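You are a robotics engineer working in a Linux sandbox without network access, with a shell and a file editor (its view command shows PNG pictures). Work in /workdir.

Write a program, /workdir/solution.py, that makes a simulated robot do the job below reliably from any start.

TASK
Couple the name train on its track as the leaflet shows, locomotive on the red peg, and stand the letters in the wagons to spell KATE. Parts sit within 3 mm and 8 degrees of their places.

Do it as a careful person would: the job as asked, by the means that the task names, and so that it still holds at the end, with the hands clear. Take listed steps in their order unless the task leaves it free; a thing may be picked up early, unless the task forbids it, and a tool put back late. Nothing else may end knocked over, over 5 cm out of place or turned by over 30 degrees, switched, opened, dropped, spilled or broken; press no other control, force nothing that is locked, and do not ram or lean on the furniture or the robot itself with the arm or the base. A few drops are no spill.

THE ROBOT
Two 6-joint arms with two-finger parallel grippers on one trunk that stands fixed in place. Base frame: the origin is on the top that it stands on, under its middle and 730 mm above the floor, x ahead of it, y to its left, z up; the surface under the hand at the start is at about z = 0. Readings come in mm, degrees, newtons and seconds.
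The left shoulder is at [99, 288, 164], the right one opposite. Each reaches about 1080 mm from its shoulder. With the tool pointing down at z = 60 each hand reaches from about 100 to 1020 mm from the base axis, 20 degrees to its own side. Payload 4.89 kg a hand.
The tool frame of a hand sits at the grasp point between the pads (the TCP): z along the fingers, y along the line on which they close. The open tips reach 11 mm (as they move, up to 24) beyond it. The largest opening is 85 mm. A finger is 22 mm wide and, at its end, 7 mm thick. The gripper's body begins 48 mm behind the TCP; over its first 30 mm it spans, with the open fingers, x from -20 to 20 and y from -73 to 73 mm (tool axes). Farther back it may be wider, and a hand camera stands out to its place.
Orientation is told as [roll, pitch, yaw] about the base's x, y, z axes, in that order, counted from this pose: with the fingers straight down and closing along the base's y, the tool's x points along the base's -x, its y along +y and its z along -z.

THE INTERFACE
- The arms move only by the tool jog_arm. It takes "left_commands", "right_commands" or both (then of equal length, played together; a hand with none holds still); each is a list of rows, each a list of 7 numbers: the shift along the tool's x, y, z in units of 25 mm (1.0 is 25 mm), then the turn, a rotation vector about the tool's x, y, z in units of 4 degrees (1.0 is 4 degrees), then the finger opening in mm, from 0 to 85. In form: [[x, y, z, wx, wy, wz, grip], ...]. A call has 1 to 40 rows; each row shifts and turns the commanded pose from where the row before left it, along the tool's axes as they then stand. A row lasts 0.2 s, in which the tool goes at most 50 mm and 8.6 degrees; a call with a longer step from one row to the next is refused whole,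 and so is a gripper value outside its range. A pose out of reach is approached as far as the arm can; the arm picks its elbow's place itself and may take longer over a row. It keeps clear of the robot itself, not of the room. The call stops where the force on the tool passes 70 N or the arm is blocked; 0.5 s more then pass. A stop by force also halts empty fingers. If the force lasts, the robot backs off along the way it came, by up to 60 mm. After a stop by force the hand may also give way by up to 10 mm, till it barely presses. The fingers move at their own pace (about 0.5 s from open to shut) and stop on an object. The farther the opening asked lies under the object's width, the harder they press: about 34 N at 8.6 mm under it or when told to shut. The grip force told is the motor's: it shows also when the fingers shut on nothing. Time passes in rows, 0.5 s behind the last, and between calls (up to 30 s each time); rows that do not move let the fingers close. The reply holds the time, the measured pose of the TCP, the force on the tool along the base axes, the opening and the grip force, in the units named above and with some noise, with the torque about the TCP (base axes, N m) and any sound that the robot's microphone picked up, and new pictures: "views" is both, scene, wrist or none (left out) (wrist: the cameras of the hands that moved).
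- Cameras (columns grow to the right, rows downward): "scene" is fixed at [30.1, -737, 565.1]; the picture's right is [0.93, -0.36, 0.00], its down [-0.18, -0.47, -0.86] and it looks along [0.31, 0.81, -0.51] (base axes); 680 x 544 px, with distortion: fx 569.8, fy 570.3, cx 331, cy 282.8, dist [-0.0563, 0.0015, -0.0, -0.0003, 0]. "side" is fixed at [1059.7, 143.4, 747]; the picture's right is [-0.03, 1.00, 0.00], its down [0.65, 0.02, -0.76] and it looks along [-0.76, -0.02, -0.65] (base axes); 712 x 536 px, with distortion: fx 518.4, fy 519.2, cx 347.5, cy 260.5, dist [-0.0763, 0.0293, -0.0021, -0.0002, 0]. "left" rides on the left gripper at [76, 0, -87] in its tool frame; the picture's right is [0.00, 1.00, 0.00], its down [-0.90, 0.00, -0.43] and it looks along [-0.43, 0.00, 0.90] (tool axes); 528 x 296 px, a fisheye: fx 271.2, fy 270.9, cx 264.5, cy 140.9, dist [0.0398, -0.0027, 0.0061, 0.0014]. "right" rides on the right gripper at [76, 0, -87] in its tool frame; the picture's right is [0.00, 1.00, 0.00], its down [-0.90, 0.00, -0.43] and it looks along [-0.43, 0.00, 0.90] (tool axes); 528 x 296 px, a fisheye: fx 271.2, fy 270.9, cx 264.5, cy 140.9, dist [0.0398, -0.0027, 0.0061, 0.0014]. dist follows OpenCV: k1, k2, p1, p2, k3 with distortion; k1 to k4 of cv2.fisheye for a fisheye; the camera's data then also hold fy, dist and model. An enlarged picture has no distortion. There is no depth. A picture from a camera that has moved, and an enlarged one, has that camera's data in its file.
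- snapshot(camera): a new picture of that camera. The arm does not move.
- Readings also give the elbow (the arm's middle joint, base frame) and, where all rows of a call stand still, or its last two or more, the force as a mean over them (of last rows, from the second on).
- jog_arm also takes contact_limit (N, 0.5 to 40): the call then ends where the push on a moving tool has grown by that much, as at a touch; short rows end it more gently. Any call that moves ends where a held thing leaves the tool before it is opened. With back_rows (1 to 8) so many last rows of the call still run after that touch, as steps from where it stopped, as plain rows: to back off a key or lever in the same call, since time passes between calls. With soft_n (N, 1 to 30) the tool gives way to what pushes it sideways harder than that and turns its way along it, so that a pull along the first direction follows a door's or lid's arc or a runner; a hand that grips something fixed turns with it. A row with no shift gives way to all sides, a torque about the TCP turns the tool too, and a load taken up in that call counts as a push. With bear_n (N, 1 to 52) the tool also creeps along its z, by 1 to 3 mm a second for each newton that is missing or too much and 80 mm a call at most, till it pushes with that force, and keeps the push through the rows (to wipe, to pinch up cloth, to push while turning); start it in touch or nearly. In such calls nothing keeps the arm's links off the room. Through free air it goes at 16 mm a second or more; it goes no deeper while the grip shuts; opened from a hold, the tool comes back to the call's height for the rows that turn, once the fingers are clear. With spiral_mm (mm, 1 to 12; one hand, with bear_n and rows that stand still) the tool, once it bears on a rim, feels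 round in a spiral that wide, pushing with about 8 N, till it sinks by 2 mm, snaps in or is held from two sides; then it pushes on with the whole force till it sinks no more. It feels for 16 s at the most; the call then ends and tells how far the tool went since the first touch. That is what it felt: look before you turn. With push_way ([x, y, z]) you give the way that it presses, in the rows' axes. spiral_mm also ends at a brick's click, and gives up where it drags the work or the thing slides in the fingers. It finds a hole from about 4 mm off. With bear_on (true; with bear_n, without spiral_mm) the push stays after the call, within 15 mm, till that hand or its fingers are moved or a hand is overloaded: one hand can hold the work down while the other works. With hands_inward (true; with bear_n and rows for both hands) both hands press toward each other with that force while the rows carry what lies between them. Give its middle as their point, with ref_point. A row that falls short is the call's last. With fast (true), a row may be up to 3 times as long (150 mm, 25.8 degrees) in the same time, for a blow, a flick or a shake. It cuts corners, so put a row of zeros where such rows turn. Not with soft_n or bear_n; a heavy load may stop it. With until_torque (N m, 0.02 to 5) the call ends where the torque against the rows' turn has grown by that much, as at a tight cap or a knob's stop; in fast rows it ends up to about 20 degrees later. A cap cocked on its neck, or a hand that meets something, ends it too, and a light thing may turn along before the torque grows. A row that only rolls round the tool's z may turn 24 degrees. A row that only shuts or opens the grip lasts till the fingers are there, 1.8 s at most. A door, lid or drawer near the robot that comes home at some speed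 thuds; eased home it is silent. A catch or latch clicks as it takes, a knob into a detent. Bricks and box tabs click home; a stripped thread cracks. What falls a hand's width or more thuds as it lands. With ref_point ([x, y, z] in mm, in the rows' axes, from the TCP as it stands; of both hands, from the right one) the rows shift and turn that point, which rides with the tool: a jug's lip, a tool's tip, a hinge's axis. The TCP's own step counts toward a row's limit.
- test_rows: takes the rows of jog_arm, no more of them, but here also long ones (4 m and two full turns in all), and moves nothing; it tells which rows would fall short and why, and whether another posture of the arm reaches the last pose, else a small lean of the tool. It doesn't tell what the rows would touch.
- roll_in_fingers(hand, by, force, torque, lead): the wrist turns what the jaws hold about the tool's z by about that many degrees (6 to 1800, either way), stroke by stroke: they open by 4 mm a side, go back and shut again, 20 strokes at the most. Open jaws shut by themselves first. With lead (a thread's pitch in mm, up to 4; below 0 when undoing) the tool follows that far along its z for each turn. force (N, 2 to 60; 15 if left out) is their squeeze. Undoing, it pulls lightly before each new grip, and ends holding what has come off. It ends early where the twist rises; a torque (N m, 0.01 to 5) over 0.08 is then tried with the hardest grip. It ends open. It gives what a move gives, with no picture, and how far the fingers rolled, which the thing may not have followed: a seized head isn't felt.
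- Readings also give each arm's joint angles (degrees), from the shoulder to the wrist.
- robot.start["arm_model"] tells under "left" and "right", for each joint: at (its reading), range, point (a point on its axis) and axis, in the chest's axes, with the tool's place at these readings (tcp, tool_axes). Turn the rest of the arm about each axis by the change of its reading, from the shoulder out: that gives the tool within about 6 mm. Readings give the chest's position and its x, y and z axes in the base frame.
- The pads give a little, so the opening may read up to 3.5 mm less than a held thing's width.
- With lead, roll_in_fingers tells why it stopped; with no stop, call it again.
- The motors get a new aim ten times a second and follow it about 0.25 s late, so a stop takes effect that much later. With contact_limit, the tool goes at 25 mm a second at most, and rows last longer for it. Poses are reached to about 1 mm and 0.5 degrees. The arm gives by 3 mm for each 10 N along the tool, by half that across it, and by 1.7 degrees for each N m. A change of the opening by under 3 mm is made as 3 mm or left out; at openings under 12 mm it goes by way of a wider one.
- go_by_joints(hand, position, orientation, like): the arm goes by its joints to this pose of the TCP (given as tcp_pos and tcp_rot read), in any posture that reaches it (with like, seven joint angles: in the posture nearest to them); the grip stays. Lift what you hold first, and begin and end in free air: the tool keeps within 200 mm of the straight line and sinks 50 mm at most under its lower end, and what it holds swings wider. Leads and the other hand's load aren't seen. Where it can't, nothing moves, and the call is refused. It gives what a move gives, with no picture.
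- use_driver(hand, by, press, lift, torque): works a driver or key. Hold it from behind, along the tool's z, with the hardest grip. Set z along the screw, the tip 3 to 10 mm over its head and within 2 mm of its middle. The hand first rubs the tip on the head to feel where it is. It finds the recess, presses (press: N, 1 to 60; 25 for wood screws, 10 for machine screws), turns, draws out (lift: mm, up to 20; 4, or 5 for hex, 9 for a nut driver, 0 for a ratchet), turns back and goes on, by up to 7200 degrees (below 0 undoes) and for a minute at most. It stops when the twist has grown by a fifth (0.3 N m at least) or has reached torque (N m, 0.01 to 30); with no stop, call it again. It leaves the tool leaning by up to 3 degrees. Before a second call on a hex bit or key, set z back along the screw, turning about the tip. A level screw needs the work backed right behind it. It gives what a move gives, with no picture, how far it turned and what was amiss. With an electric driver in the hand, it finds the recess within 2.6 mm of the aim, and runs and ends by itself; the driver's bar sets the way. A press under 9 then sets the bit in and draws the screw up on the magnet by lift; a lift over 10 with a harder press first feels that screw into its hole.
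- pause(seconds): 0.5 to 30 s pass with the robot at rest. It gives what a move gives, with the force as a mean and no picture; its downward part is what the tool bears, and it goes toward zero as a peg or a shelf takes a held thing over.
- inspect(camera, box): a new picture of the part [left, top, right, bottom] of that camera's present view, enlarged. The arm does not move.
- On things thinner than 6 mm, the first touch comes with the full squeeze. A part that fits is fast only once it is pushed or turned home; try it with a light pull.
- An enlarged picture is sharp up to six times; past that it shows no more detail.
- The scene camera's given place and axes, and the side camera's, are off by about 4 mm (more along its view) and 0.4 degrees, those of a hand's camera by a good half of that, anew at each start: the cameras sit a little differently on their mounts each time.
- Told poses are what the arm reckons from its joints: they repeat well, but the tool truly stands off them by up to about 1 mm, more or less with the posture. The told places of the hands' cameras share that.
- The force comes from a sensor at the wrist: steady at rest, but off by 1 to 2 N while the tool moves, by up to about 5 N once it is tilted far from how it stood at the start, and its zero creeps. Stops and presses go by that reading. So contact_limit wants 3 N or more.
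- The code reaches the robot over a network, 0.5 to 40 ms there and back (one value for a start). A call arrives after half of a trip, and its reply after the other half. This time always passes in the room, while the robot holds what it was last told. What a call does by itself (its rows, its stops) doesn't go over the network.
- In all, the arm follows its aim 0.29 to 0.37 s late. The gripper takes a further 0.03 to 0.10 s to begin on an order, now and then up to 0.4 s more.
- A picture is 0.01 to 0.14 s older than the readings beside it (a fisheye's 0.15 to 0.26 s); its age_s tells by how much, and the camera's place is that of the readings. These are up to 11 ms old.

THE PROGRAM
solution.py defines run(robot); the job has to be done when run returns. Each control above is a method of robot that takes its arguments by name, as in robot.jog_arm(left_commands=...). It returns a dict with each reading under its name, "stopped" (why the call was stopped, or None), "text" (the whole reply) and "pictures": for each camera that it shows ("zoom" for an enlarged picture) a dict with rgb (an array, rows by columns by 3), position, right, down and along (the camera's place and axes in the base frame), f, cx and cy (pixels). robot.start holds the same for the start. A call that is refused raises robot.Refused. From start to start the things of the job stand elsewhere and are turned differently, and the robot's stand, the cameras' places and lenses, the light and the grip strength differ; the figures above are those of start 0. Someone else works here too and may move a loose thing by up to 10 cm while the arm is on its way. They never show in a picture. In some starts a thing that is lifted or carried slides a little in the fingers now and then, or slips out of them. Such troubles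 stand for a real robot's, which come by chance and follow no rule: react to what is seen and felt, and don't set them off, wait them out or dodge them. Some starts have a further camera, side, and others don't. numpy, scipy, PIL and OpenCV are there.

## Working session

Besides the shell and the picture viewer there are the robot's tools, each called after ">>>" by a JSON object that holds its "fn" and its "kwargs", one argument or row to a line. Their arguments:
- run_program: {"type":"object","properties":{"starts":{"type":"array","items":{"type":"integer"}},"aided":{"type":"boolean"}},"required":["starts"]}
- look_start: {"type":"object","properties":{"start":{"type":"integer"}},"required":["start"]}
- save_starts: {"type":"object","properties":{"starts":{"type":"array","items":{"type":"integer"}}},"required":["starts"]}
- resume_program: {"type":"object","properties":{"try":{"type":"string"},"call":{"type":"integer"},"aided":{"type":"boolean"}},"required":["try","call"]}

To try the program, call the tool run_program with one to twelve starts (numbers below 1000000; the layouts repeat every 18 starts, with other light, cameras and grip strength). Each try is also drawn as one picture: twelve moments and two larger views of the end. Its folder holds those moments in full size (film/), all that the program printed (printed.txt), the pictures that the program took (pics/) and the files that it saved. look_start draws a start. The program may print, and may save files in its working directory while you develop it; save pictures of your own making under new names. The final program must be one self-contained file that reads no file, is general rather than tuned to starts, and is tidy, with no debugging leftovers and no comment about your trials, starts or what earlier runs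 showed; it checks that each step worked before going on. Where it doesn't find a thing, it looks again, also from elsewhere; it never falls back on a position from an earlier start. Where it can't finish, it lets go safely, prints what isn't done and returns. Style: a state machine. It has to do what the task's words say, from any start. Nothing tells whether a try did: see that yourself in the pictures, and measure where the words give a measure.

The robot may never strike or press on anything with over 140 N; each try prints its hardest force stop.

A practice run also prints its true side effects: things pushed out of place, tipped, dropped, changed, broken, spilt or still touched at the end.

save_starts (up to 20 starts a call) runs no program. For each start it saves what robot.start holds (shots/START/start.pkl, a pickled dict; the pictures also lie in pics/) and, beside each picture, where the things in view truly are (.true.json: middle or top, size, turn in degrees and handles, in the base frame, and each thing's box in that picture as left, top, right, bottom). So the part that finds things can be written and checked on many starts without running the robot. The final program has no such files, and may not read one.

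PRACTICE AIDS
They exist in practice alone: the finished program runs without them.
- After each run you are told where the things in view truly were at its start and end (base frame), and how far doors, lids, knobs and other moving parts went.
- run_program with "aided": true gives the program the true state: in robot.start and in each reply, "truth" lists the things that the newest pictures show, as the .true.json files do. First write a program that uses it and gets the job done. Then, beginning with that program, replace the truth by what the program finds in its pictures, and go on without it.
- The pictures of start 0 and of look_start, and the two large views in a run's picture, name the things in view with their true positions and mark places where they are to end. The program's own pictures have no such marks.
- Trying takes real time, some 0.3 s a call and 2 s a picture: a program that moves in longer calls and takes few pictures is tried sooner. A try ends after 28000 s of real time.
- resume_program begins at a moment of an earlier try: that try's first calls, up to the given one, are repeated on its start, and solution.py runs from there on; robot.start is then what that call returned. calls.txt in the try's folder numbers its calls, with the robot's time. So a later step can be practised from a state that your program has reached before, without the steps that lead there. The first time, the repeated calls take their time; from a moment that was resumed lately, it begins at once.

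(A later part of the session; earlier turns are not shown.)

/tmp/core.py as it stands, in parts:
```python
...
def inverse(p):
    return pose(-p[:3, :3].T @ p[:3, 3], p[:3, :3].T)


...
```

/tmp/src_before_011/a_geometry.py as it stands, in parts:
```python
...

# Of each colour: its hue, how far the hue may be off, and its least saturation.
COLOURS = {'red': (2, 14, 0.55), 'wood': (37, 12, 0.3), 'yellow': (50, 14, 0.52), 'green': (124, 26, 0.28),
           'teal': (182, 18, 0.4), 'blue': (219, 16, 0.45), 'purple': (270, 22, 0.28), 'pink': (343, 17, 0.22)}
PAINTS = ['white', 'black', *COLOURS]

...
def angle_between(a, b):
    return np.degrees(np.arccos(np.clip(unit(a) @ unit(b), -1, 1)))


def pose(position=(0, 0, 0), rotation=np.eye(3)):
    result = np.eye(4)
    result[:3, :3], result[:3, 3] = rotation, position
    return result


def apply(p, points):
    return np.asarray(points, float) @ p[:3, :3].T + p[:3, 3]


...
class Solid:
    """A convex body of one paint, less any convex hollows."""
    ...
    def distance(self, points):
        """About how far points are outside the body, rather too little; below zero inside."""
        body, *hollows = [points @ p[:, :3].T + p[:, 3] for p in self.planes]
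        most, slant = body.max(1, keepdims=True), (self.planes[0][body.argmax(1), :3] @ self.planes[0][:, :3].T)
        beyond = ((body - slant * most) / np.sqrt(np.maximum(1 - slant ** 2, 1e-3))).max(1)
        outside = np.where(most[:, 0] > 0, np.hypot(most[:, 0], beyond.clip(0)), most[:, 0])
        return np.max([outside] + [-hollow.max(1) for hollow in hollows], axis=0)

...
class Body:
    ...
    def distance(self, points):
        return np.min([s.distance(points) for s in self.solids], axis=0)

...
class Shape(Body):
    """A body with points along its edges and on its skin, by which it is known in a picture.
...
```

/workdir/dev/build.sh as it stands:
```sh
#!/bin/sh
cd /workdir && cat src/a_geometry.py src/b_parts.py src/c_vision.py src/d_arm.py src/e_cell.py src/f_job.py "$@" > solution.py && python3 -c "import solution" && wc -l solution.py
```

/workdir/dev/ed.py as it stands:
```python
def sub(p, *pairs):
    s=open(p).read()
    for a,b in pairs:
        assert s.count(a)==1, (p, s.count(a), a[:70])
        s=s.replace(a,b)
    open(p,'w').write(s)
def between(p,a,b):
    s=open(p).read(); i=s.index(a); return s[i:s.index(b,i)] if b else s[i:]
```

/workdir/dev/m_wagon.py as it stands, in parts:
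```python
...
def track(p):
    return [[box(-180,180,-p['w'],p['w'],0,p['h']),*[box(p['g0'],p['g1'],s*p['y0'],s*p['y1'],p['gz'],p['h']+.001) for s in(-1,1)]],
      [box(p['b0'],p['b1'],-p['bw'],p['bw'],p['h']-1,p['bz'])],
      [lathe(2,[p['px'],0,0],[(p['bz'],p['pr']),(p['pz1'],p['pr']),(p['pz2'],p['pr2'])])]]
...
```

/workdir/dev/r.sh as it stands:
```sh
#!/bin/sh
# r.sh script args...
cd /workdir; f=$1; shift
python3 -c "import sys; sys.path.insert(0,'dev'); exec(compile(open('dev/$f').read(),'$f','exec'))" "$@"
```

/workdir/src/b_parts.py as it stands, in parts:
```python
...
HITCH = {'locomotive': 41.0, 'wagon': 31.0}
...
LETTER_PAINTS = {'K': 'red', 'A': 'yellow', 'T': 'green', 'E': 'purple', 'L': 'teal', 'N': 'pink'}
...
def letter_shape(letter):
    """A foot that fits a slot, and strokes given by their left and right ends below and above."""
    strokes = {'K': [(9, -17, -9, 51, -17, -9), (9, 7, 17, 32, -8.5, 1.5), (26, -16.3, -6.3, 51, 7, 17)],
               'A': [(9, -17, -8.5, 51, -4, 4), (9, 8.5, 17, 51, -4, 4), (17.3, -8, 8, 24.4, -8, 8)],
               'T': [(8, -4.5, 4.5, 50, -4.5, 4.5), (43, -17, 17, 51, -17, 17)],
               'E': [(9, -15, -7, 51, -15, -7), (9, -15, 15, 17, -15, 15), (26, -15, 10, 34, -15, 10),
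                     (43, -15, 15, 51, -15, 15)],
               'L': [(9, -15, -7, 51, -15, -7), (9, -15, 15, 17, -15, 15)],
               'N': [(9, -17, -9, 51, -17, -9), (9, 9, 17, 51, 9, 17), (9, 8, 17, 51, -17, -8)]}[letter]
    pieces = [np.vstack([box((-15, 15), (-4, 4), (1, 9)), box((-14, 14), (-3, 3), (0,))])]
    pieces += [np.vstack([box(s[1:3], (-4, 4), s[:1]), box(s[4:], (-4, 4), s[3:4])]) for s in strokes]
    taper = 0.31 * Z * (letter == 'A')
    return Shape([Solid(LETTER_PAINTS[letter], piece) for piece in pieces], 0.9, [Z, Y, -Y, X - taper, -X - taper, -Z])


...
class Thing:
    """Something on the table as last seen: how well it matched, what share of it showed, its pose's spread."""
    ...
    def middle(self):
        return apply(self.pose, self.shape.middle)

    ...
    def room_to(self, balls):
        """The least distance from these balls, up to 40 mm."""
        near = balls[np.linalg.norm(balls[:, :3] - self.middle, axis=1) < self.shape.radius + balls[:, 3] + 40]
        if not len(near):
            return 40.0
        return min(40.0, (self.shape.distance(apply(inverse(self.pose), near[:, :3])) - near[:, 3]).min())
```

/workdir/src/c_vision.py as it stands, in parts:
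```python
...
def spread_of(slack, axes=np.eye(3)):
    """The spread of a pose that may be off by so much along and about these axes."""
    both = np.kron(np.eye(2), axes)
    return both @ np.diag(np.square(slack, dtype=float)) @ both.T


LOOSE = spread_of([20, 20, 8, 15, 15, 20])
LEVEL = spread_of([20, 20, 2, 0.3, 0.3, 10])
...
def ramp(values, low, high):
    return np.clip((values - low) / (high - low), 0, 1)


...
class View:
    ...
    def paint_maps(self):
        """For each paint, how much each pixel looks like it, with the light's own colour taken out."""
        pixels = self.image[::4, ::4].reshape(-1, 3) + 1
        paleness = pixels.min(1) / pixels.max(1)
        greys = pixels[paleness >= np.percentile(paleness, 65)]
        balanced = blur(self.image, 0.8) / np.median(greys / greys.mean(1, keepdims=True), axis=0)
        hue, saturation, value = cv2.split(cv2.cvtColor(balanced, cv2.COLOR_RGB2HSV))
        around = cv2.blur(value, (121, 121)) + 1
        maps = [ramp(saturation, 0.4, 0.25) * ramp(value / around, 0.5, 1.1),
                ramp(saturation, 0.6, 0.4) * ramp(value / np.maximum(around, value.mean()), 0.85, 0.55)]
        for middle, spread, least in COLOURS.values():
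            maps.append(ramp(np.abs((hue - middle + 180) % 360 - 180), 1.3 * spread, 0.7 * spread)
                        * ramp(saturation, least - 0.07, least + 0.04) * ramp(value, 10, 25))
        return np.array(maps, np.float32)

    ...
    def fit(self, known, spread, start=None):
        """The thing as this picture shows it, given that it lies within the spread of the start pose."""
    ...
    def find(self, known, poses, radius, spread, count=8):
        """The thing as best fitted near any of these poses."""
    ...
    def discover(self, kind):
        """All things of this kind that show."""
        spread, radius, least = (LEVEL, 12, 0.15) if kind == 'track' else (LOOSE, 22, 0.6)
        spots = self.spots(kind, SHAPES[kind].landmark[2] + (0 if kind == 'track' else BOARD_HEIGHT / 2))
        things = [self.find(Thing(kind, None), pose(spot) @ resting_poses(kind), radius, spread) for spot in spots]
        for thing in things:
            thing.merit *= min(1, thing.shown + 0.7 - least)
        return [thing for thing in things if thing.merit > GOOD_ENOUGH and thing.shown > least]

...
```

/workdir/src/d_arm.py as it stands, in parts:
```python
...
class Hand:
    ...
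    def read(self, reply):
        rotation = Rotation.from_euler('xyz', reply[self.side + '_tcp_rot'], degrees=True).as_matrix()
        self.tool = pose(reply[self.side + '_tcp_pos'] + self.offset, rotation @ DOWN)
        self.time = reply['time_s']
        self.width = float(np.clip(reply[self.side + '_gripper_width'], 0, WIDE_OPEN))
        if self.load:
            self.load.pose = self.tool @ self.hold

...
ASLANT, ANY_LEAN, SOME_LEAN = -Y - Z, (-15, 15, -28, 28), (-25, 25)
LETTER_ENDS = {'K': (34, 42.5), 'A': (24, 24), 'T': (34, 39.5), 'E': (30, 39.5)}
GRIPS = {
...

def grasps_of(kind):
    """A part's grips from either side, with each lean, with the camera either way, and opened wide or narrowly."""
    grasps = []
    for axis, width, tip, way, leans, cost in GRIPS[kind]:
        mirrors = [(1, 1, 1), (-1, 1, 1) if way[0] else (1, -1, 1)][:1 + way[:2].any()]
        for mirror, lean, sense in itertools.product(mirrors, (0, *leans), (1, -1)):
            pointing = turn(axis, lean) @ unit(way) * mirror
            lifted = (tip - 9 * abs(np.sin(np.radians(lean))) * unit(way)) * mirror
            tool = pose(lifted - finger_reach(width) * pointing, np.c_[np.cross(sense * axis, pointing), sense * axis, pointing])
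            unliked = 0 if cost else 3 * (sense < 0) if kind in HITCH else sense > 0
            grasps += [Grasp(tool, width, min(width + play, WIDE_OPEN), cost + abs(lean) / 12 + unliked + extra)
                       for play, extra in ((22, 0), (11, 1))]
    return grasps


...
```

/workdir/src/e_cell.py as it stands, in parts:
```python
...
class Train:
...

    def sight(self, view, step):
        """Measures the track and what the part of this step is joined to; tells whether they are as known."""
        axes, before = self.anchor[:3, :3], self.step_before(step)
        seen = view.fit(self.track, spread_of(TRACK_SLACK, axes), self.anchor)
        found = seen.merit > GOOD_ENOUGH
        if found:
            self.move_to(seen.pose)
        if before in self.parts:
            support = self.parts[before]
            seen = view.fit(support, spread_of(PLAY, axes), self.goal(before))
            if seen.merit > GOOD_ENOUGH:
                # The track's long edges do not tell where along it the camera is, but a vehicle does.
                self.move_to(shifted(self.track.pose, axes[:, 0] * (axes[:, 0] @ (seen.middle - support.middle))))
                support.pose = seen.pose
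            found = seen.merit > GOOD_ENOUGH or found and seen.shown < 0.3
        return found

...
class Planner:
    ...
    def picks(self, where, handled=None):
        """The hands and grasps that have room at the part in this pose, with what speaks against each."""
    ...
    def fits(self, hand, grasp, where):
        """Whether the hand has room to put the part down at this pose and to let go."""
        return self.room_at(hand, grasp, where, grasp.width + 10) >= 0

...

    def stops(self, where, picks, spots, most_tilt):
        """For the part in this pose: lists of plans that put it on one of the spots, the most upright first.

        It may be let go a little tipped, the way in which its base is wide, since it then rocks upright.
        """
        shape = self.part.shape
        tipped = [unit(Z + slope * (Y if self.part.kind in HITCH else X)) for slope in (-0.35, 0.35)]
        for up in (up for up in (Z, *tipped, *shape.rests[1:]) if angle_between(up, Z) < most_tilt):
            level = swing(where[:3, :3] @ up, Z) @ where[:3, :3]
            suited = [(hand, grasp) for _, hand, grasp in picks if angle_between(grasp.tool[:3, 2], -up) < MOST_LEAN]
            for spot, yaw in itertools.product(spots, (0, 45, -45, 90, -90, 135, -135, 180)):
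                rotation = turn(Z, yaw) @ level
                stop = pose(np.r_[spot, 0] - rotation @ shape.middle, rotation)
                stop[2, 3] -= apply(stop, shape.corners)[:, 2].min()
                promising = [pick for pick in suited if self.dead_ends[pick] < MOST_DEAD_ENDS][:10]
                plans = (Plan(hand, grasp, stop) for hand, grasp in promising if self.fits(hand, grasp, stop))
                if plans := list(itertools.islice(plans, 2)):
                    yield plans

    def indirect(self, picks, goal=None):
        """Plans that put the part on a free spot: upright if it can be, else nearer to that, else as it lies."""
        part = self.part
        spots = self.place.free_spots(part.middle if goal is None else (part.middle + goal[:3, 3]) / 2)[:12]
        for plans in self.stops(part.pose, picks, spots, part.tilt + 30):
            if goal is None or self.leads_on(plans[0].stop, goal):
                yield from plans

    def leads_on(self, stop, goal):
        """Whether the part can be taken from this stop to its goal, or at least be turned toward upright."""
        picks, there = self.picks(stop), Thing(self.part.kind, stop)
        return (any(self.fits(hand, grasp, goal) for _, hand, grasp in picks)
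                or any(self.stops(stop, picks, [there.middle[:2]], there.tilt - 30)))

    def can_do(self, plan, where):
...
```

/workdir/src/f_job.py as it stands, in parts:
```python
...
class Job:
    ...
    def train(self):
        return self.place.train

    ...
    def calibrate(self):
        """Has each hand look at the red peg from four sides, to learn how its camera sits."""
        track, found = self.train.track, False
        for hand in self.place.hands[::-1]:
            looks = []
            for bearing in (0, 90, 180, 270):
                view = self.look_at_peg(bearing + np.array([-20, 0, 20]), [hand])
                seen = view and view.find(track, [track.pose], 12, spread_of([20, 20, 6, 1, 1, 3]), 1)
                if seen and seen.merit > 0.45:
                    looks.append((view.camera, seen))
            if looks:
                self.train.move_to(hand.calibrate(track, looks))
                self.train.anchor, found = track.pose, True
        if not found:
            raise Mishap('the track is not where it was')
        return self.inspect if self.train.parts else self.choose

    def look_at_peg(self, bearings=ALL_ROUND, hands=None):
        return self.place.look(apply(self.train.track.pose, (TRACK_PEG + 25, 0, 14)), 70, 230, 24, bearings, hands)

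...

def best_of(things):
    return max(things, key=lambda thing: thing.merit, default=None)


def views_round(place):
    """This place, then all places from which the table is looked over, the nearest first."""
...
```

View /workdir/dev/a.png

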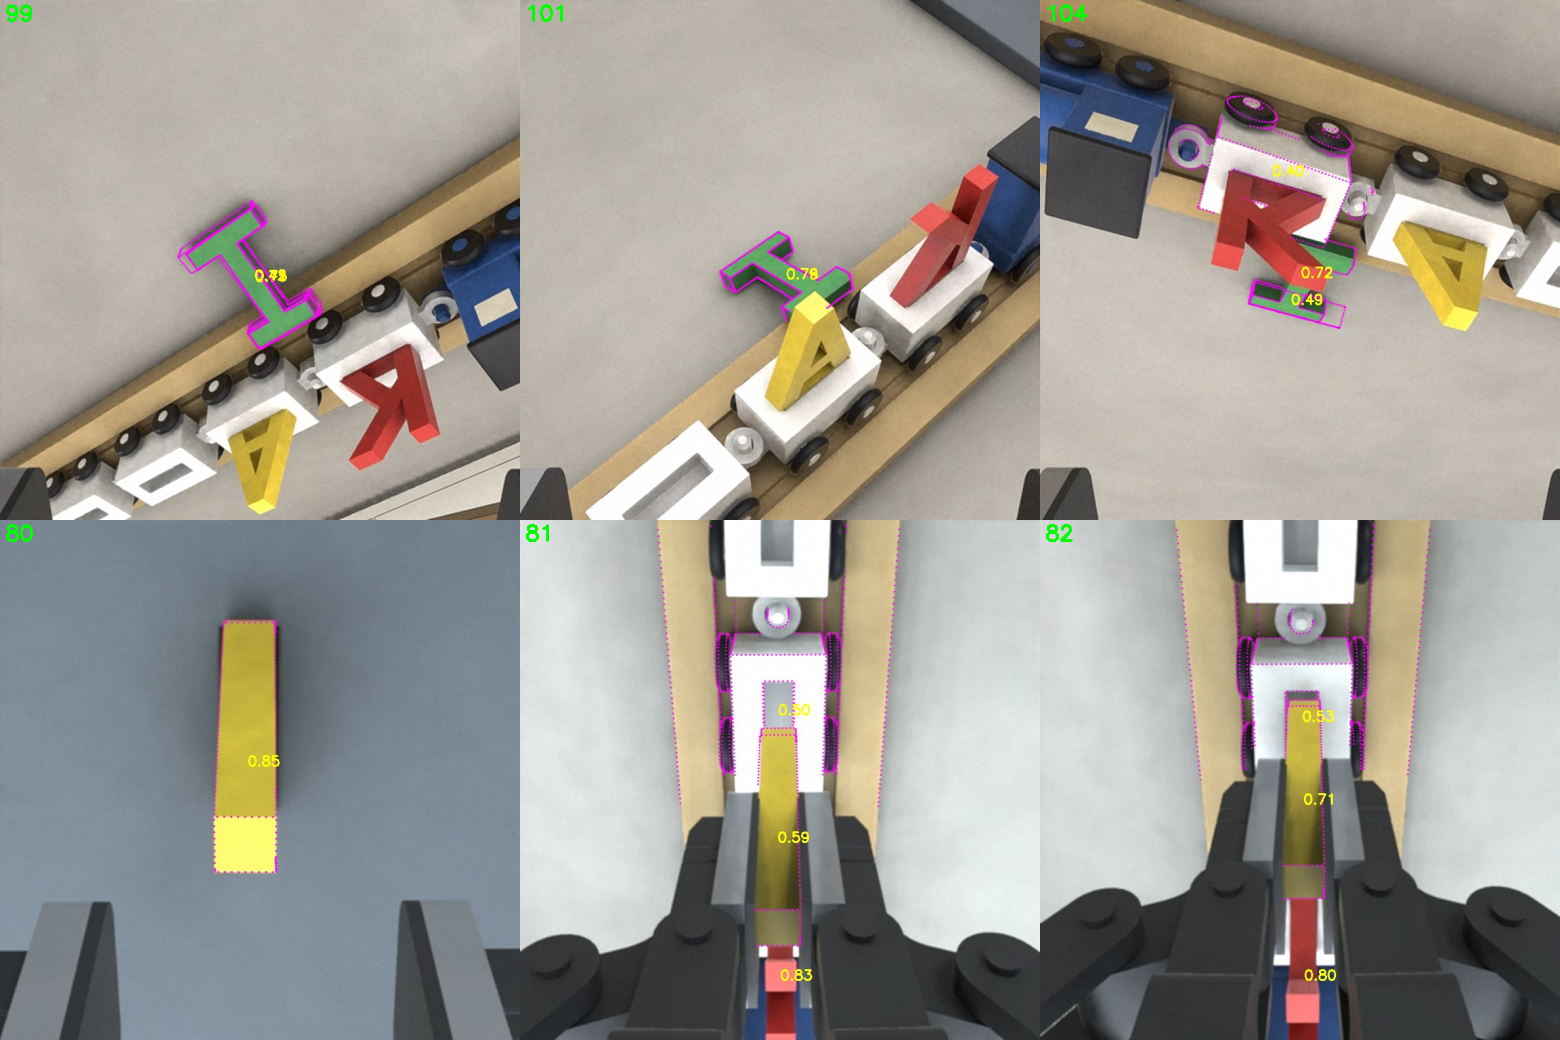

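```bash
cd /workdir && cp -r src /tmp/src_before_013 && cat > /tmp/e1.py <<'E'
import sys; sys.path.insert(0,'dev')
from ed import *
sub('src/a_geometry.py',
("""# Of each colour: its hue, how far the hue may be off, and its least saturation.
COLOURS = {'red': (2, 14, 0.55), 'wood': (37, 12, 0.3), 'yellow': (50, 14, 0.52), 'green': (124, 26, 0.28),
           'teal': (182, 18, 0.4), 'blue': (219, 16, 0.45), 'purple': (270, 22, 0.28), 'pink': (343, 17, 0.22)}
""","""# The shades of each colour: the hue, how far it may be off, and the least saturation. Strong light pales them.
COLOURS = {'red': [(2, 14, 0.55), (3, 7, 0.42)], 'wood': [(37, 12, 0.3)], 'yellow': [(50, 14, 0.52), (58, 8, 0.33)],
           'green': [(124, 26, 0.26)], 'teal': [(182, 18, 0.4)], 'blue': [(219, 16, 0.45)],
           'purple': [(270, 22, 0.28), (274, 14, 0.22)], 'pink': [(343, 17, 0.22)]}
"""))
sub('src/c_vision.py',
("""        for middle, spread, least in COLOURS.values():
            maps.append(ramp(np.abs((hue - middle + 180) % 360 - 180), 1.3 * spread, 0.7 * spread)
                        * ramp(saturation, least - 0.07, least + 0.04) * ramp(value, 10, 25))
""","""        for shades in COLOURS.values():
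            likenesses = [ramp(np.abs((hue - middle + 180) % 360 - 180), 1.3 * spread, 0.7 * spread)
                          * ramp(saturation, least - 0.07, least + 0.04) for middle, spread, least in shades]
            maps.append(np.max(likenesses, axis=0) * ramp(value, 10, 25))
"""),
("""        spread, radius, least = (LEVEL, 12, 0.15) if kind == 'track' else (LOOSE, 22, 0.6)
""","""        spread, radius, least = (LEVEL, 12, 0.15) if kind == 'track' else (LOOSE, 22, 0.6 if kind in HITCH else 0.4)
"""))
sub('src/b_parts.py',
("""    taper = 0.31 * Z * (letter == 'A')
    return Shape([Solid(LETTER_PAINTS[letter], piece) for piece in pieces], 0.9, [Z, Y, -Y, X - taper, -X - taper, -Z])
""","""    on_a_leg = [X - 0.31 * Z, -X - 0.31 * Z] if letter == 'A' else []
    return Shape([Solid(LETTER_PAINTS[letter], piece) for piece in pieces], 0.9, [Z, X, -X, *on_a_leg, Y, -Y, -Z])
"""))
sub('src/e_cell.py',
("""    def stops(self, where, picks, spots, most_tilt):
""","""    def lie(self, up):
        \"\"\"How far the part is from standing when this direction of it points up; a flat letter counts as farther.\"\"\"
        return angle_between(up, Z) + 60 * abs(up[1]) * (self.part.kind not in HITCH)

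    def stops(self, where, picks, spots, worst):
"""),
("if angle_between(up, Z) < most_tilt):","if self.lie(up) < worst):"),
("self.stops(part.pose, picks, spots, part.tilt + 30)","self.stops(part.pose, picks, spots, self.lie(part.pose[2, :3]) + 25)"),
("""        picks, there = self.picks(stop), Thing(self.part.kind, stop)
        return (any(self.fits(hand, grasp, goal) for _, hand, grasp in picks)
                or any(self.stops(stop, picks, [there.middle[:2]], there.tilt - 30)))
""","""        picks, spot = self.picks(stop), apply(stop, self.part.shape.middle)[:2]
        return (any(self.fits(hand, grasp, goal) for _, hand, grasp in picks)
                or any(self.stops(stop, picks, [spot], self.lie(stop[2, :3]) - 30)))
"""))
sub('src/f_job.py',
("""            looks = []
            for bearing in (0, 90, 180, 270):
                view = self.look_at_peg(bearing + np.array([-20, 0, 20]), [hand])
                seen = view and view.find(track, [track.pose], 12, spread_of([20, 20, 6, 1, 1, 3]), 1)
                if seen and seen.merit > 0.45:
                    looks.append((view.camera, seen))
            if looks:
""","""            views = (self.look_at_peg(bearing + np.array([-20, 0, 20]), [hand]) for bearing in (0, 90, 180, 270))
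            looks = [(view.camera, self.train.measure_track(view)) for view in views if view]
            least = max([0.45] + [0.75 * seen.merit for _, seen in looks])
            if looks := [(camera, seen) for camera, seen in looks if seen.merit > least]:
"""),
("""def best_of(things):
    return max(things, key=lambda thing: thing.merit, default=None)


""",""))
sub('src/b_parts.py',
("""        return min(40.0, (self.shape.distance(apply(inverse(self.pose), near[:, :3])) - near[:, 3]).min())
""","""        return min(40.0, (self.shape.distance(apply(inverse(self.pose), near[:, :3])) - near[:, 3]).min())


def best_of(things):
    return max(things, key=lambda thing: thing.merit, default=None)
"""))
sub('src/e_cell.py',
("""    def sight(self, view, step):
""","""    def measure_track(self, view):
        \"\"\"The track as a picture of its peg shows it. Its long edges fit anywhere, so all places along it are tried.\"\"\"
        seen = view.find(self.track, [self.track.pose], 12, spread_of([20, 20, 6, 1, 1, 3]), 1)
        return best_of(view.fit(self.track, spread_of([1] * 6), seen.pose @ pose(along * X)) for along in range(-21, 22, 3))

    def sight(self, view, step):
"""))
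s=open('src/d_arm.py').read()
a=s.index("LETTER_ENDS = "); b=s.index("def grasps_of")
s=s[:a]+'''LETTER_GRIPS = [(Y, 8, (0, 0, 20), -Z, ANY_LEAN, 0), (Y, 8, (0, 0, 22), -X - Z, (-10, 10), 4), (Y, 8, (0, 0, 28), Z - X, (), 5),
                (Z, 51, (-4, 4.5, 25.5), -X - Y, (), 6), (Z, 51, (0, -3, 25.5), -Y, SOME_LEAN, 8),
                (Y, 8, (-3, 0, 24), -X, (-15, 15), 8), (Y, 8, (0, 0, 30), Z, SOME_LEAN, 8)]
GRIPS = {
    'wagon': [(Y, 26, (0, 0, 19.5), -Z, ANY_LEAN, 0),
              (X, 46, (0, 5, 25.5), ASLANT, (-4, -12), 5), (X, 73.9, (-1, -6.5, 18), Z - Y, (-10, 10), 5),
              (X, 46, (0, 7, 20), -Y, (), 8), (Z, 29.5, (0, 0, 15.2), -Y, SOME_LEAN, 8),
              (Y, 38, (0, 0, 17), Z, SOME_LEAN, 8), (X, 73.9, (-1, 0, 19), Z, (), 9)],
    'locomotive': [(Y, 23.2, (-7, 0, 21.5), -Z, (-15, -28), 0),
                   (X, 64.2, (-0.2, -1.5, 32), ASLANT, (-11, 11), 5), (X, 65, (0, -2.5, 45.5), Z - Y, (), 5),
                   (X, 64.2, (-0.2, -2, 36), -Y, (), 8), (Z, 57, (20, 0, 28.5), -Y, SOME_LEAN, 8),
                   (Y, 38, (0, 0, 18), Z, SOME_LEAN, 8)],
    'A': LETTER_GRIPS + [(X, 34, (0, -3, 8), -Y, (-20, 20), 8)],
    **{letter: LETTER_GRIPS + [(X, width, (0, 4.5, height), ASLANT, (), 5), (X, width, (0, -3, height + 11), -Y, (-20, 20), 8)]
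       for letter, width, height in (('K', 34, 42.5), ('T', 34, 39.5), ('E', 30, 39.5))}}


'''+s[b:]
s=s.replace("""        mirrors = [(1, 1, 1), (-1, 1, 1) if way[0] else (1, -1, 1)][:1 + way[:2].any()]
""","""        mirrors = itertools.product(*((1, -1) if share else (1,) for share in way[:2]), (1,))
""")
open('src/d_arm.py','w').write(s)
E
python3 /tmp/e1.py && dev/r.sh o_grasp.py A T 2>&1 | cut -c1-190; dev/r.sh o_grasp.py wagon | grep 73.9 | cut -c1-200
```

```text
A 8 [ 0.  0. -1.] | 3.8 n2050 c[ 0. -4. 34.] 3.8 n2050 c[ 0.  4. 34.] | room [11.0, 5.5] body -1 floor 20.0/19.8@0
A 8 [ 0.26  0.   -0.97] | 3.8 n1773 c[-1. -4. 35.] 3.8 n1773 c[-1.  4. 35.] | room [11.0, 5.5] body -1 floor 19.5/19.9@15
A 8 [-0.26  0.   -0.97] | 3.8 n1773 c[ 1. -4. 35.] 3.8 n1773 c[ 1.  4. 35.] | room [11.0, 5.5] body -1 floor 19.5/19.9@15
A 8 [ 0.47  0.   -0.88] | 3.8 n1397 c[-3. -4. 34.] 3.8 n1397 c[-3.  4. 34.] | room [11.0, 5.5] body 2 floor 19.1/19.9@28 7.3/8.0@62
A 8 [-0.47  0.   -0.88] | 3.8 n1397 c[ 3. -4. 34.] 3.8 n1397 c[ 3.  4. 34.] | room [11.0, 5.5] body 2 floor 19.1/19.9@28 7.3/8.0@62
A 8 [-0.71  0.   -0.71] | 3.8 n1153 c[ 5. -4. 28.] 3.8 n1153 c[ 5.  4. 28.] | room [11.0, 5.5] body 4 floor 14.2/15.2@45 9.2/10.2@45 2.7/3.4@62
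A 8 [-0.57  0.   -0.82] | 3.8 n1161 c[ 4. -4. 31.] 3.8 n1161 c[ 4.  4. 31.] | room [11.0, 5.5] body 3 floor 16.8/17.7@35 9.1/9.9@55
A 8 [-0.82  0.   -0.57] | 3.8 n952 c[ 6. -4. 27.] 3.8 n952 c[ 6.  4. 27.] | room [11.0, 5.5] body 5 floor 14.1/14.9@55 11.8/12.7@35 4.4/5.3@52
A 8 [ 0.71  0.   -0.71] | 3.8 n1153 c[-5. -4. 28.] 3.8 n1153 c[-5.  4. 28.] | room [11.0, 5.5] body 4 floor 14.2/15.2@45 9.2/10.2@45 2.7/3.4@62
A 8 [ 0.57  0.   -0.82] | 3.8 n1161 c[-4. -4. 31.] 3.8 n1161 c[-4.  4. 31.] | room [11.0, 5.5] body 3 floor 16.8/17.7@35 9.1/9.9@55
A 8 [ 0.82  0.   -0.57] | 3.8 n952 c[-6. -4. 27.] 3.8 n952 c[-6.  4. 27.] | room [11.0, 5.5] body 5 floor 14.1/14.9@55 11.8/12.7@35 4.4/5.3@52
A 8 [-0.71  0.    0.71] | 3.8 n1512 c[ 7. -4. 18.] 3.8 n1512 c[ 7.  4. 18.] | room [11.0, 5.5] body -1 floor 9.2/10.2@45 5.5/6.3@28 15.2/16.2@45
A 8 [0.71 0.   0.71] | 3.8 n1512 c[-7. -4. 18.] 3.8 n1512 c[-7.  4. 18.] | room [11.0, 5.5] body -1 floor 9.2/10.2@45 5.5/6.3@28 15.2/16.2@45
A 51 [-0.71 -0.71  0.  ] | 25.2 n210 c[4. 1. 0.] 25.2 n143 c[ 1.  2. 51.] | room [11.0, 5.5] body 6 floor 5.2/6.2@45 -9.5/-7.7@48 0.7/1.7@45
A 51 [ 0.71 -0.71  0.  ] | 25.2 n210 c[-4.  1.  0.] 25.2 n143 c[-1.  2. 51.] | room [11.0, 5.5] body 6 floor 5.2/6.2@45 -9.5/-7.7@48 0.7/1.7@45
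A 51 [ 0. -1.  0.] | 25.2 n630 c[0. 0. 0.] 25.2 n255 c[ 0.  0. 51.] | room [11.0, 5.5] body 5 floor 1.0/0.8@0
A 51 [-0.42 -0.91  0.  ] | 25.2 n326 c[6. 1. 0.] 25.2 n135 c[ 1.  2. 51.] | room [11.0, 5.5] body 6 floor 0.2/0.9@25
A 51 [ 0.42 -0.91  0.  ] | 25.2 n326 c[-6.  1.  0.] 25.2 n135 c[-1.  2. 51.] | room [11.0, 5.5] body 6 floor 0.2/0.9@25
A 8 [-1.  0.  0.] | 3.8 n1126 c[ 6. -4. 24.] 3.8 n1126 c[ 6.  4. 24.] | room [11.0, 5.5] body 4 floor 14.0/13.8@0 5.7/6.2@17
A 8 [-0.97  0.   -0.26] | 3.8 n973 c[ 6. -4. 26.] 3.8 n973 c[ 6.  4. 26.] | room [11.0, 5.5] body 5 floor 13.5/13.9@15 5.3/6.2@32
A 8 [-0.97  0.    0.26] | 3.8 n1102 c[ 8. -4. 21.] 3.8 n1102 c[ 8.  4. 21.] | room [11.0, 5.5] body 3 floor 13.5/13.9@15 10.7/10.7@2
A 8 [1. 0. 0.] | 3.8 n1126 c[-6. -4. 24.] 3.8 n1126 c[-6.  4. 24.] | room [11.0, 5.5] body 4 floor 14.0/13.8@0 5.7/6.2@17
A 8 [ 0.97  0.   -0.26] | 3.8 n973 c[-6. -4. 26.] 3.8 n973 c[-6.  4. 26.] | room [11.0, 5.5] body 5 floor 13.5/13.9@15 5.3/6.2@32
A 8 [0.97 0.   0.26] | 3.8 n1102 c[-8. -4. 21.] 3.8 n1102 c[-8.  4. 21.] | room [11.0, 5.5] body 3 floor 13.5/13.9@15 10.7/10.7@2
A 8 [0. 0. 1.] | 3.8 n2168 c[ 0. -4. 15.] 3.8 n2168 c[ 0.  4. 15.] | room [11.0, 5.5] body -0 floor 21.0/20.8@0
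A 8 [-0.42  0.    0.91] | 3.8 n1803 c[ 6. -4. 14.] 3.8 n1803 c[ 6.  4. 14.] | room [11.0, 5.5] body -0 floor 3.0/4.0@48 20.2/20.9@25
A 8 [0.42 0.   0.91] | 3.8 n1803 c[-6. -4. 14.] 3.8 n1803 c[-6.  4. 14.] | room [11.0, 5.5] body -0 floor 3.0/4.0@48 20.2/20.9@25
A 34 [ 0. -1.  0.] | 16.8 n60 c[-17.   0.  10.] 16.8 n60 c[17.  0. 10.] | room [11.0, 5.5] body 6 floor 1.0/0.8@0
A 34 [ 0.   -0.94  0.34] | 16.8 n36 c[-17.   2.  10.] 16.8 n36 c[17.  2. 10.] | room [11.0, 5.5] body 6 floor 0.3/0.9@20
A 34 [ 0.   -0.94 -0.34] | 16.8 n49 c[-17.   2.  10.] 16.8 n49 c[17.  2. 10.] | room [11.0, 5.5] body 6 floor 0.3/0.9@20
T 8 [ 0.  0. -1.] | 3.8 n1639 c[ 0. -4. 39.] 3.8 n1639 c[ 0.  4. 39.] | room [11.0, 5.5] body -1 floor 20.0/19.8@0
T 8 [ 0.26  0.   -0.97] | 3.8 n1578 c[-3. -4. 40.] 3.8 n1578 c[-3.  4. 40.] | room [11.0, 5.5] body -1 floor 19.5/19.9@15
T 8 [-0.26  0.   -0.97] | 3.8 n1578 c[ 3. -4. 40.] 3.8 n1578 c[ 3.  4. 40.] | room [11.0, 5.5] body -1 floor 19.5/19.9@15
T 8 [ 0.47  0.   -0.88] | 3.8 n1335 c[-4. -4. 39.] 3.8 n1335 c[-4.  4. 39.] | room [11.0, 5.5] body -1 floor 19.1/19.9@28 7.3/8.0@62
T 8 [-0.47  0.   -0.88] | 3.8 n1335 c[ 4. -4. 39.] 3.8 n1335 c[ 4.  4. 39.] | room [11.0, 5.5] body -1 floor 19.1/19.9@28 7.3/8.0@62
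T 8 [-0.71  0.   -0.71] | 3.8 n913 c[ 5. -4. 35.] 3.8 n913 c[ 5.  4. 35.] | room [11.0, 5.5] body 0 floor 14.2/15.2@45 9.2/10.2@45
T 8 [-0.57  0.   -0.82] | 3.8 n1101 c[ 5. -4. 38.] 3.8 n1101 c[ 5.  4. 38.] | room [11.0, 5.5] body -1 floor 16.8/17.7@35 9.1/9.9@55
T 8 [-0.82  0.   -0.57] | 3.8 n547 c[ 4. -4. 32.] 3.8 n547 c[ 4.  4. 32.] | room [11.0, 5.5] body 4 floor 14.1/14.9@55 11.8/12.7@35
T 8 [ 0.71  0.   -0.71] | 3.8 n913 c[-5. -4. 35.] 3.8 n913 c[-5.  4. 35.] | room [11.0, 5.5] body 0 floor 14.2/15.2@45 9.2/10.2@45
T 8 [ 0.57  0.   -0.82] | 3.8 n1101 c[-5. -4. 38.] 3.8 n1101 c[-5.  4. 38.] | room [11.0, 5.5] body -1 floor 16.8/17.7@35 9.1/9.9@55
T 8 [ 0.82  0.   -0.57] | 3.8 n547 c[-4. -4. 32.] 3.8 n547 c[-4.  4. 32.] | room [11.0, 5.5] body 4 floor 14.1/14.9@55 11.8/12.7@35
T 8 [-0.71  0.    0.71] | 3.8 n911 c[ 4. -4. 16.] 3.8 n911 c[ 4.  4. 16.] | room [11.0, 5.5] body 1 floor 9.2/10.2@45 15.2/16.2@45
T 8 [0.71 0.   0.71] | 3.8 n911 c[-4. -4. 16.] 3.8 n911 c[-4.  4. 16.] | room [11.0, 5.5] body 1 floor 9.2/10.2@45 15.2/16.2@45
T 51 [-0.71 -0.71  0.  ] | 25.2 n210 c[4. 1. 0.] 25.2 n253 c[ 4.  2. 51.] | room [11.0, 5.5] body 6 floor 5.2/6.2@45 0.7/1.7@45
T 51 [ 0.71 -0.71  0.  ] | 25.2 n210 c[-4.  1.  0.] 25.2 n253 c[-4.  2. 51.] | room [11.0, 5.5] body 6 floor 5.2/6.2@45 0.7/1.7@45
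T 51 [ 0. -1.  0.] | 25.2 n630 c[0. 0. 0.] 25.2 n675 c[ 0.  0. 51.] | room [11.0, 5.5] body 5 floor 1.0/0.8@0
T 51 [-0.42 -0.91  0.  ] | 25.2 n326 c[6. 1. 0.] 25.2 n380 c[ 5.  2. 51.] | room [11.0, 5.5] body 6 floor 0.2/0.9@25
T 51 [ 0.42 -0.91  0.  ] | 25.2 n326 c[-6.  1.  0.] 25.2 n380 c[-5.  2. 51.] | room [11.0, 5.5] body 6 floor 0.2/0.9@25
T 8 [-1.  0.  0.] | 3.8 n720 c[ 1. -4. 24.] 3.8 n720 c[ 1.  4. 24.] | room [11.0, 5.5] body 5 floor 14.0/13.8@0
T 8 [-0.97  0.   -0.26] | 3.8 n537 c[ 2. -4. 27.] 3.8 n537 c[ 2.  4. 27.] | room [11.0, 5.5] body 6 floor 13.5/13.9@15
T 8 [-0.97  0.    0.26] | 3.8 n549 c[ 2. -4. 21.] 3.8 n549 c[ 2.  4. 21.] | room [11.0, 5.5] body 5 floor 13.5/13.9@15
T 8 [1. 0. 0.] | 3.8 n720 c[-1. -4. 24.] 3.8 n720 c[-1.  4. 24.] | room [11.0, 5.5] body 5 floor 14.0/13.8@0
T 8 [ 0.97  0.   -0.26] | 3.8 n537 c[-2. -4. 27.] 3.8 n537 c[-2.  4. 27.] | room [11.0, 5.5] body 6 floor 13.5/13.9@15
T 8 [0.97 0.   0.26] | 3.8 n549 c[-2. -4. 21.] 3.8 n549 c[-2.  4. 21.] | room [11.0, 5.5] body 5 floor 13.5/13.9@15
T 8 [0. 0. 1.] | 3.8 n1608 c[ 0. -4. 12.] 3.8 n1608 c[ 0.  4. 12.] | room [11.0, 5.5] body -0 floor 21.0/20.8@0
T 8 [-0.42  0.    0.91] | 3.8 n1310 c[ 3. -4. 12.] 3.8 n1310 c[ 3.  4. 12.] | room [11.0, 5.5] body -0 floor 20.2/20.9@25
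T 8 [0.42 0.   0.91] | 3.8 n1310 c[-3. -4. 12.] 3.8 n1310 c[-3.  4. 12.] | room [11.0, 5.5] body -0 floor 20.2/20.9@25
T 34 [ 0.   -0.71 -0.71] | 16.8 n202 c[-17.   1.  47.] 16.8 n202 c[17.  1. 47.] | room [11.0, 5.5] body 6 floor 31.7/32.7@45 0.7/1.7@45
T 34 [ 0. -1.  0.] | 16.8 n255 c[-17.   0.  47.] 16.8 n255 c[17.  0. 47.] | room [11.0, 5.5] body 5 floor 1.0/0.8@0
T 34 [ 0.   -0.94  0.34] | 16.8 n202 c[-17.   1.  47.] 16.8 n202 c[17.  1. 47.] | room [11.0, 5.5] body 6 floor 0.3/0.9@20
T 34 [ 0.   -0.94 -0.34] | 16.8 n113 c[-17.   3.  48.] 16.8 n113 c[17.  3. 48.] | room [11.0, 5.5] body 7 floor 0.3/0.9@20
wa 73.9 [ 0.   -0.71  0.71] | 36.8 n95 c[-38.   0.  15.] 36.8 n180 c[36.  0. 10.] | room [5.5, 5.5] body 4 floor 6.5/7.2@22 4.2/5.2@45
wa 73.9 [ 0.   -0.57  0.82] | 36.8 n95 c[-38.  -0.  15.] 36.8 n178 c[36. -0. 10.] | room [5.5, 5.5] body 5 floor 6.2/7.1@32 6.8/7.7@35
wa 73.9 [ 0.   -0.82  0.57] | 36.8 n94 c[-38.  -0.  15.] 36.8 n179 c[36.  0. 10.] | room [5.5, 5.5] body 4 floor 9.8/10.1@12 4.1/4.9@55
wa 73.9 [0. 0. 1.] | 36.8 n99 c[-38.   0.  14.] 36.8 n168 c[36.  0. 10.] | room [5.5, 5.5] body 5 floor 11.0/10.8@0
```

```bash
cd /workdir && python3 - <<'E'
import sys; sys.path.insert(0,'dev')
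from ed import *
sub('src/d_arm.py',("""[(X, 34, (0, -3, 8), -Y, (-20, 20), 8)],""","""[(X, 34, (0, -3, 8), -Y, (-20, 20), 8), (X, 24, (0, -3, 35), -Y, (), 9)],"""))
E
cat dev/o_plan.py; (dev/r.sh o_plan.py 0 1 2 3 4 5 6 7 8 > /tmp/p1.txt 2>&1 &) ; dev/r.sh o_plan.py 9 10 11 12 13 14 15 16 17 > /tmp/p2.txt 2>&1; sleep 10; cat /tmp/p1.txt /tmp/p2.txt | cut -c1-220
```

```text
import sys; sys.path.insert(0,'dev')
from common import *
g=load('a_geometry.py','b_parts.py','c_vision.py','d_arm.py','e_cell.py','f_job.py'); globals().update(g)
np.set_printoptions(suppress=True,linewidth=200)
KIND={v:k for k,v in NAMES.items()}
class Fake:
    class Refused(Exception): pass
    def __init__(s,n): s.start=pickle.load(open(f'shots/{n}/start.pkl','rb'))
    def test_rows(s,**k): return dict(text='every row is in reach')
def thing_of(t,way=0):
    k=KIND[t['name']]; R=turn(Z,t['yaw'])
    if t['tilt']>60: R=R@turn(X,t['tilt']*(1 if way%2 else -1))
    elif t['tilt']>2: R=R@turn(turn(Z,90*way)@X,t['tilt'])
    th=Thing(k,pose(np.array(t['centre'])-R@SHAPES[k].middle,R)); th.merit=0.7
    if k in HITCH and t['tilt']>2: th.pose[2,3]-=th.corners[:,2].min()
    return th
def setup(s,way=0):
    job=Job(Fake(s)); P=job.place
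    for h in P.hands: h.tool=h.aim=h.rest.copy()
    for t in truth(s):
        if t['name'] not in KIND: continue
        th=thing_of(t,way)
        if th.kind=='track': th.pose[2,3]=0; P.train=Train(th)
        elif th.kind=='leaflet': P.leaflet=th
        else: P.loose.append(th)
    P.clutter={s:0.0 for s in SPOTS}
    return job
if __name__=='__main__':
  for s in map(int,sys.argv[1:]):
    job=setup(s,s); P=job.place; out=[]; t0=time.time()
    for step in range(9):
        job.step=step
        if not job.candidates(): out.append(STEPS[step]+' missing'); continue
        job.part=min(job.candidates(),key=job.awkwardness)
        for rep in range(3):
            n=len(Planner(P,job.part,[]).picks(job.part.pose,job.part)); st=job.make_plan()
            if st!=job.pick: out.append(f'FAIL{step} {job.part.middle.round()} picks {n}'); break
            G=job.plan.grasp
            out.append(f"{STEPS[step][0]}:{job.plan.hand.side[0]}{G.cost:.1f}({n})"+('' if job.plan.stop is None else f'>{job.plan.stop[:2,3].round()}'))
            if job.plan.stop is None: break
            job.part.pose=job.plan.stop
        job.part.pose=job.train.goal(step); job.accept()
    print(s,f'{time.time()-t0:.0f}s',*out)
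0 19s l:l0.0(18) w:l0.0(60) w:l5.0(26)>[239. 151.] w:r0.0(46) w:l0.0(42) w:l3.0(18) K:r0.0(66) A:r0.0(58) T:r0.0(64) E:r0.0(66)
1 13s l:l0.0(56) w:l0.0(56) w:l0.0(60) w:l0.0(38) w:l1.2(24) K:r0.0(58) A:r0.0(42) T:r0.0(62) E:r0.0(60)
2 14s l:l0.0(56) w:l0.0(52) w:l0.0(64) w:l0.0(60) w:l0.0(32) K:r0.0(54) A:r0.0(42) T:r0.0(60) E:r0.0(60)
3 12s l:l5.0(22)>[329. 240.] l:r0.0(48) w:l0.0(42) w:l0.0(52) w:r2.3(10) w:l2.3(28) K:r0.0(66) A:l2.3(12) T:r0.0(64) E:r0.0(58)
4 11s l:l0.0(44) w:l0.0(64) w:l0.0(34) w:l0.0(38) w:r4.2(8) K:r0.0(62) A:r0.0(42) T:r0.0(60) E:r0.0(60)
5 13s l:l5.0(30) w:l0.0(68) w:l0.0(68) w:l0.0(42) w:r0.0(54) K:r0.0(58) A:r1.2(38) T:r0.0(62) E:r0.0(60)
6 13s l:l0.0(28) w:r0.0(52) w:l0.0(54) w:l0.0(28) w:l0.0(26) K:r0.0(74) A:r0.0(62) T:r0.0(68) E:r0.0(72)
7 14s l:l0.0(44) w:l0.0(66) w:l0.0(56) w:r2.3(22) w:l0.0(64) K:r0.0(54) A:r0.0(38) T:r0.0(60) E:r0.0(60)
8 13s l:l0.0(62) w:l0.0(56) w:l0.0(44) w:l3.0(46) w:l0.0(30) K:r0.0(64) A:r0.0(58) T:r0.0(62) E:r0.0(66)
9 10s l:r0.0(42) w:l0.0(44) w:l0.0(44) w:r0.0(40) w:l0.0(48) K:r0.0(58) A:r2.3(12) T:r0.0(62) E:r0.0(60)
10 14s l:l0.0(44) w:l0.0(36) w:l0.0(60) w:l0.0(42) w:l5.0(18)>[180.  61.] w:r0.0(40) K:r0.0(54) A:r2.3(12) T:r0.0(62) E:r0.0(58)
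11 14s l:l0.0(28) w:l0.0(36) w:l0.0(70) w:l1.2(34) w:l0.0(52) K:r0.0(58) A:r0.0(54) T:r0.0(62) E:r0.0(60)
12 12s l:l0.0(44) w:l0.0(46) w:l0.0(44) w:l0.0(40) w:l0.0(36) K:r0.0(62) A:l2.3(16) T:r0.0(66) E:r0.0(64)
13 13s l:l0.0(44) w:l0.0(66) w:l0.0(60) w:r0.0(34) w:l0.0(40) K:r0.0(62) A:r0.0(54) T:r0.0(62) E:r0.0(60)
14 12s l:l5.0(26) w:r0.0(40) w:l0.0(48) w:r1.2(10) w:l0.0(28) K:r0.0(66) A:r0.0(58) T:r0.0(62) E:r0.0(64)
15 13s l:l0.0(28) w:l0.0(48) w:l0.0(52) w:l0.0(42) w:l0.0(38) K:r0.0(70) A:l1.2(30) T:r0.0(64) E:r0.0(68)
16 12s l:l0.0(36) w:l0.0(60) w:l0.0(66) w:r1.2(26) w:l0.0(36) K:r0.0(66) A:r0.0(58) T:r0.0(64) E:r0.0(66)
17 13s l:l0.0(54) w:l0.0(52) w:l1.2(30) w:l0.0(34) w:l1.2(22) K:r0.0(70) A:r0.0(58) T:r0.0(64) E:r0.0(62)
```

```bash
cd /workdir && grep -n "mount\|step 6" runs/012_start46/trace.txt | cut -c1-170 | head -20; (dev/r.sh o_fall.py 1 40 > /tmp/p1.txt 2>&1 &) ; dev/r.sh o_fall.py 2 40 > /tmp/p2.txt 2>&1; sleep 15; cat /tmp/p1.txt /tmp/p2.txt | cut -c1-200
```

```text
88:[109]   mount right 4 [ 2.84 -5.94 -5.3   0.41  0.08 -0.27] [ 9.3 -6.7 -1. ] track [312.1 -92.1  16.9] yaw -84.3 tilt 0.1
102:[133]   mount left 4 [-1.48 -0.13 -4.39  0.11  0.14  0.13] [ 5.  -1.8  0.3] track [310.7 -92.3  17.3] yaw -84.8 tilt 0.0
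687:[669]   mount right 3 [-0.68  2.67  3.02 -0.14 -0.09  0.06] [ 5.5 -1.9  1.8] track [311.9 -91.5  17.4] yaw -84.4 tilt 0.1
701:[692]   mount left 4 [-0.35 -0.19  0.38  0.06  0.03  0.03] [ 5.2 -0.7  0.3] track [310.8 -91.6  17.3] yaw -84.8 tilt 0.0
1124:[1137] EXAMINE step 6 call 641 A [ 257.2 -466.4   28.8] yaw 90.5 tilt 1.2 up [ 0.02 -0.01  1.  ]
1134:[1145] MAKE_PLAN step 6 call 645 A [ 254.1 -468.2   30.7] yaw -89.4 tilt 0.1 up [-0.  0.  1.]
1143:[1145] PICK step 6 call 661 right w24 o46 cost 5.0 z [ 0.   -0.71 -0.71] x [ 0.   -0.71  0.71] stop None
1153:[1164] RECOVER step 6 call 668 the part has left the fingers
1156:[1171] LOOK_ROUND step 6 call 672 
1169:[1175] CHOOSE step 6 call 676 
1170:[1175] EXAMINE step 6 call 676 A [ 247.4 -466.5   27.8] yaw 86.5 tilt 6.8 up [ 0.01 -0.12  0.99]
1177:[1187] MAKE_PLAN step 6 call 679 A [ 244.8 -468.5   25.9] yaw -91.4 tilt 7.4 up [-0.    0.13  0.99]
1178:[1187] PICK step 6 call 683 right w24 o35 cost 6.0 z [ 0.   -0.71 -0.71] x [ 0.   -0.71  0.71] stop None
1188:[1202] RECOVER step 6 call 690 the part has left the fingers
1191:[1209] LOOK_ROUND step 6 call 694 
1201:[1213] CHOOSE step 6 call 698 
1202:[1213] EXAMINE step 6 call 698 A [ 244.1 -466.9   26. ] yaw -14.0 tilt 54.8 up [-0.54 -0.61  0.58]
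1209:[1225] MAKE_PLAN step 6 call 701 A [ 242.5 -471.6   30.2] yaw -92.3 tilt 8.1 up [0.04 0.13 0.99]
1210:[1225] PICK step 6 call 705 right w24 o46 cost 5.0 z [ 0.   -0.71 -0.71] x [ 0.    0.71 -0.71] stop None
1220:[1246] RECOVER step 6 call 712 the part has left the fingers
bad 0
bad 0
```

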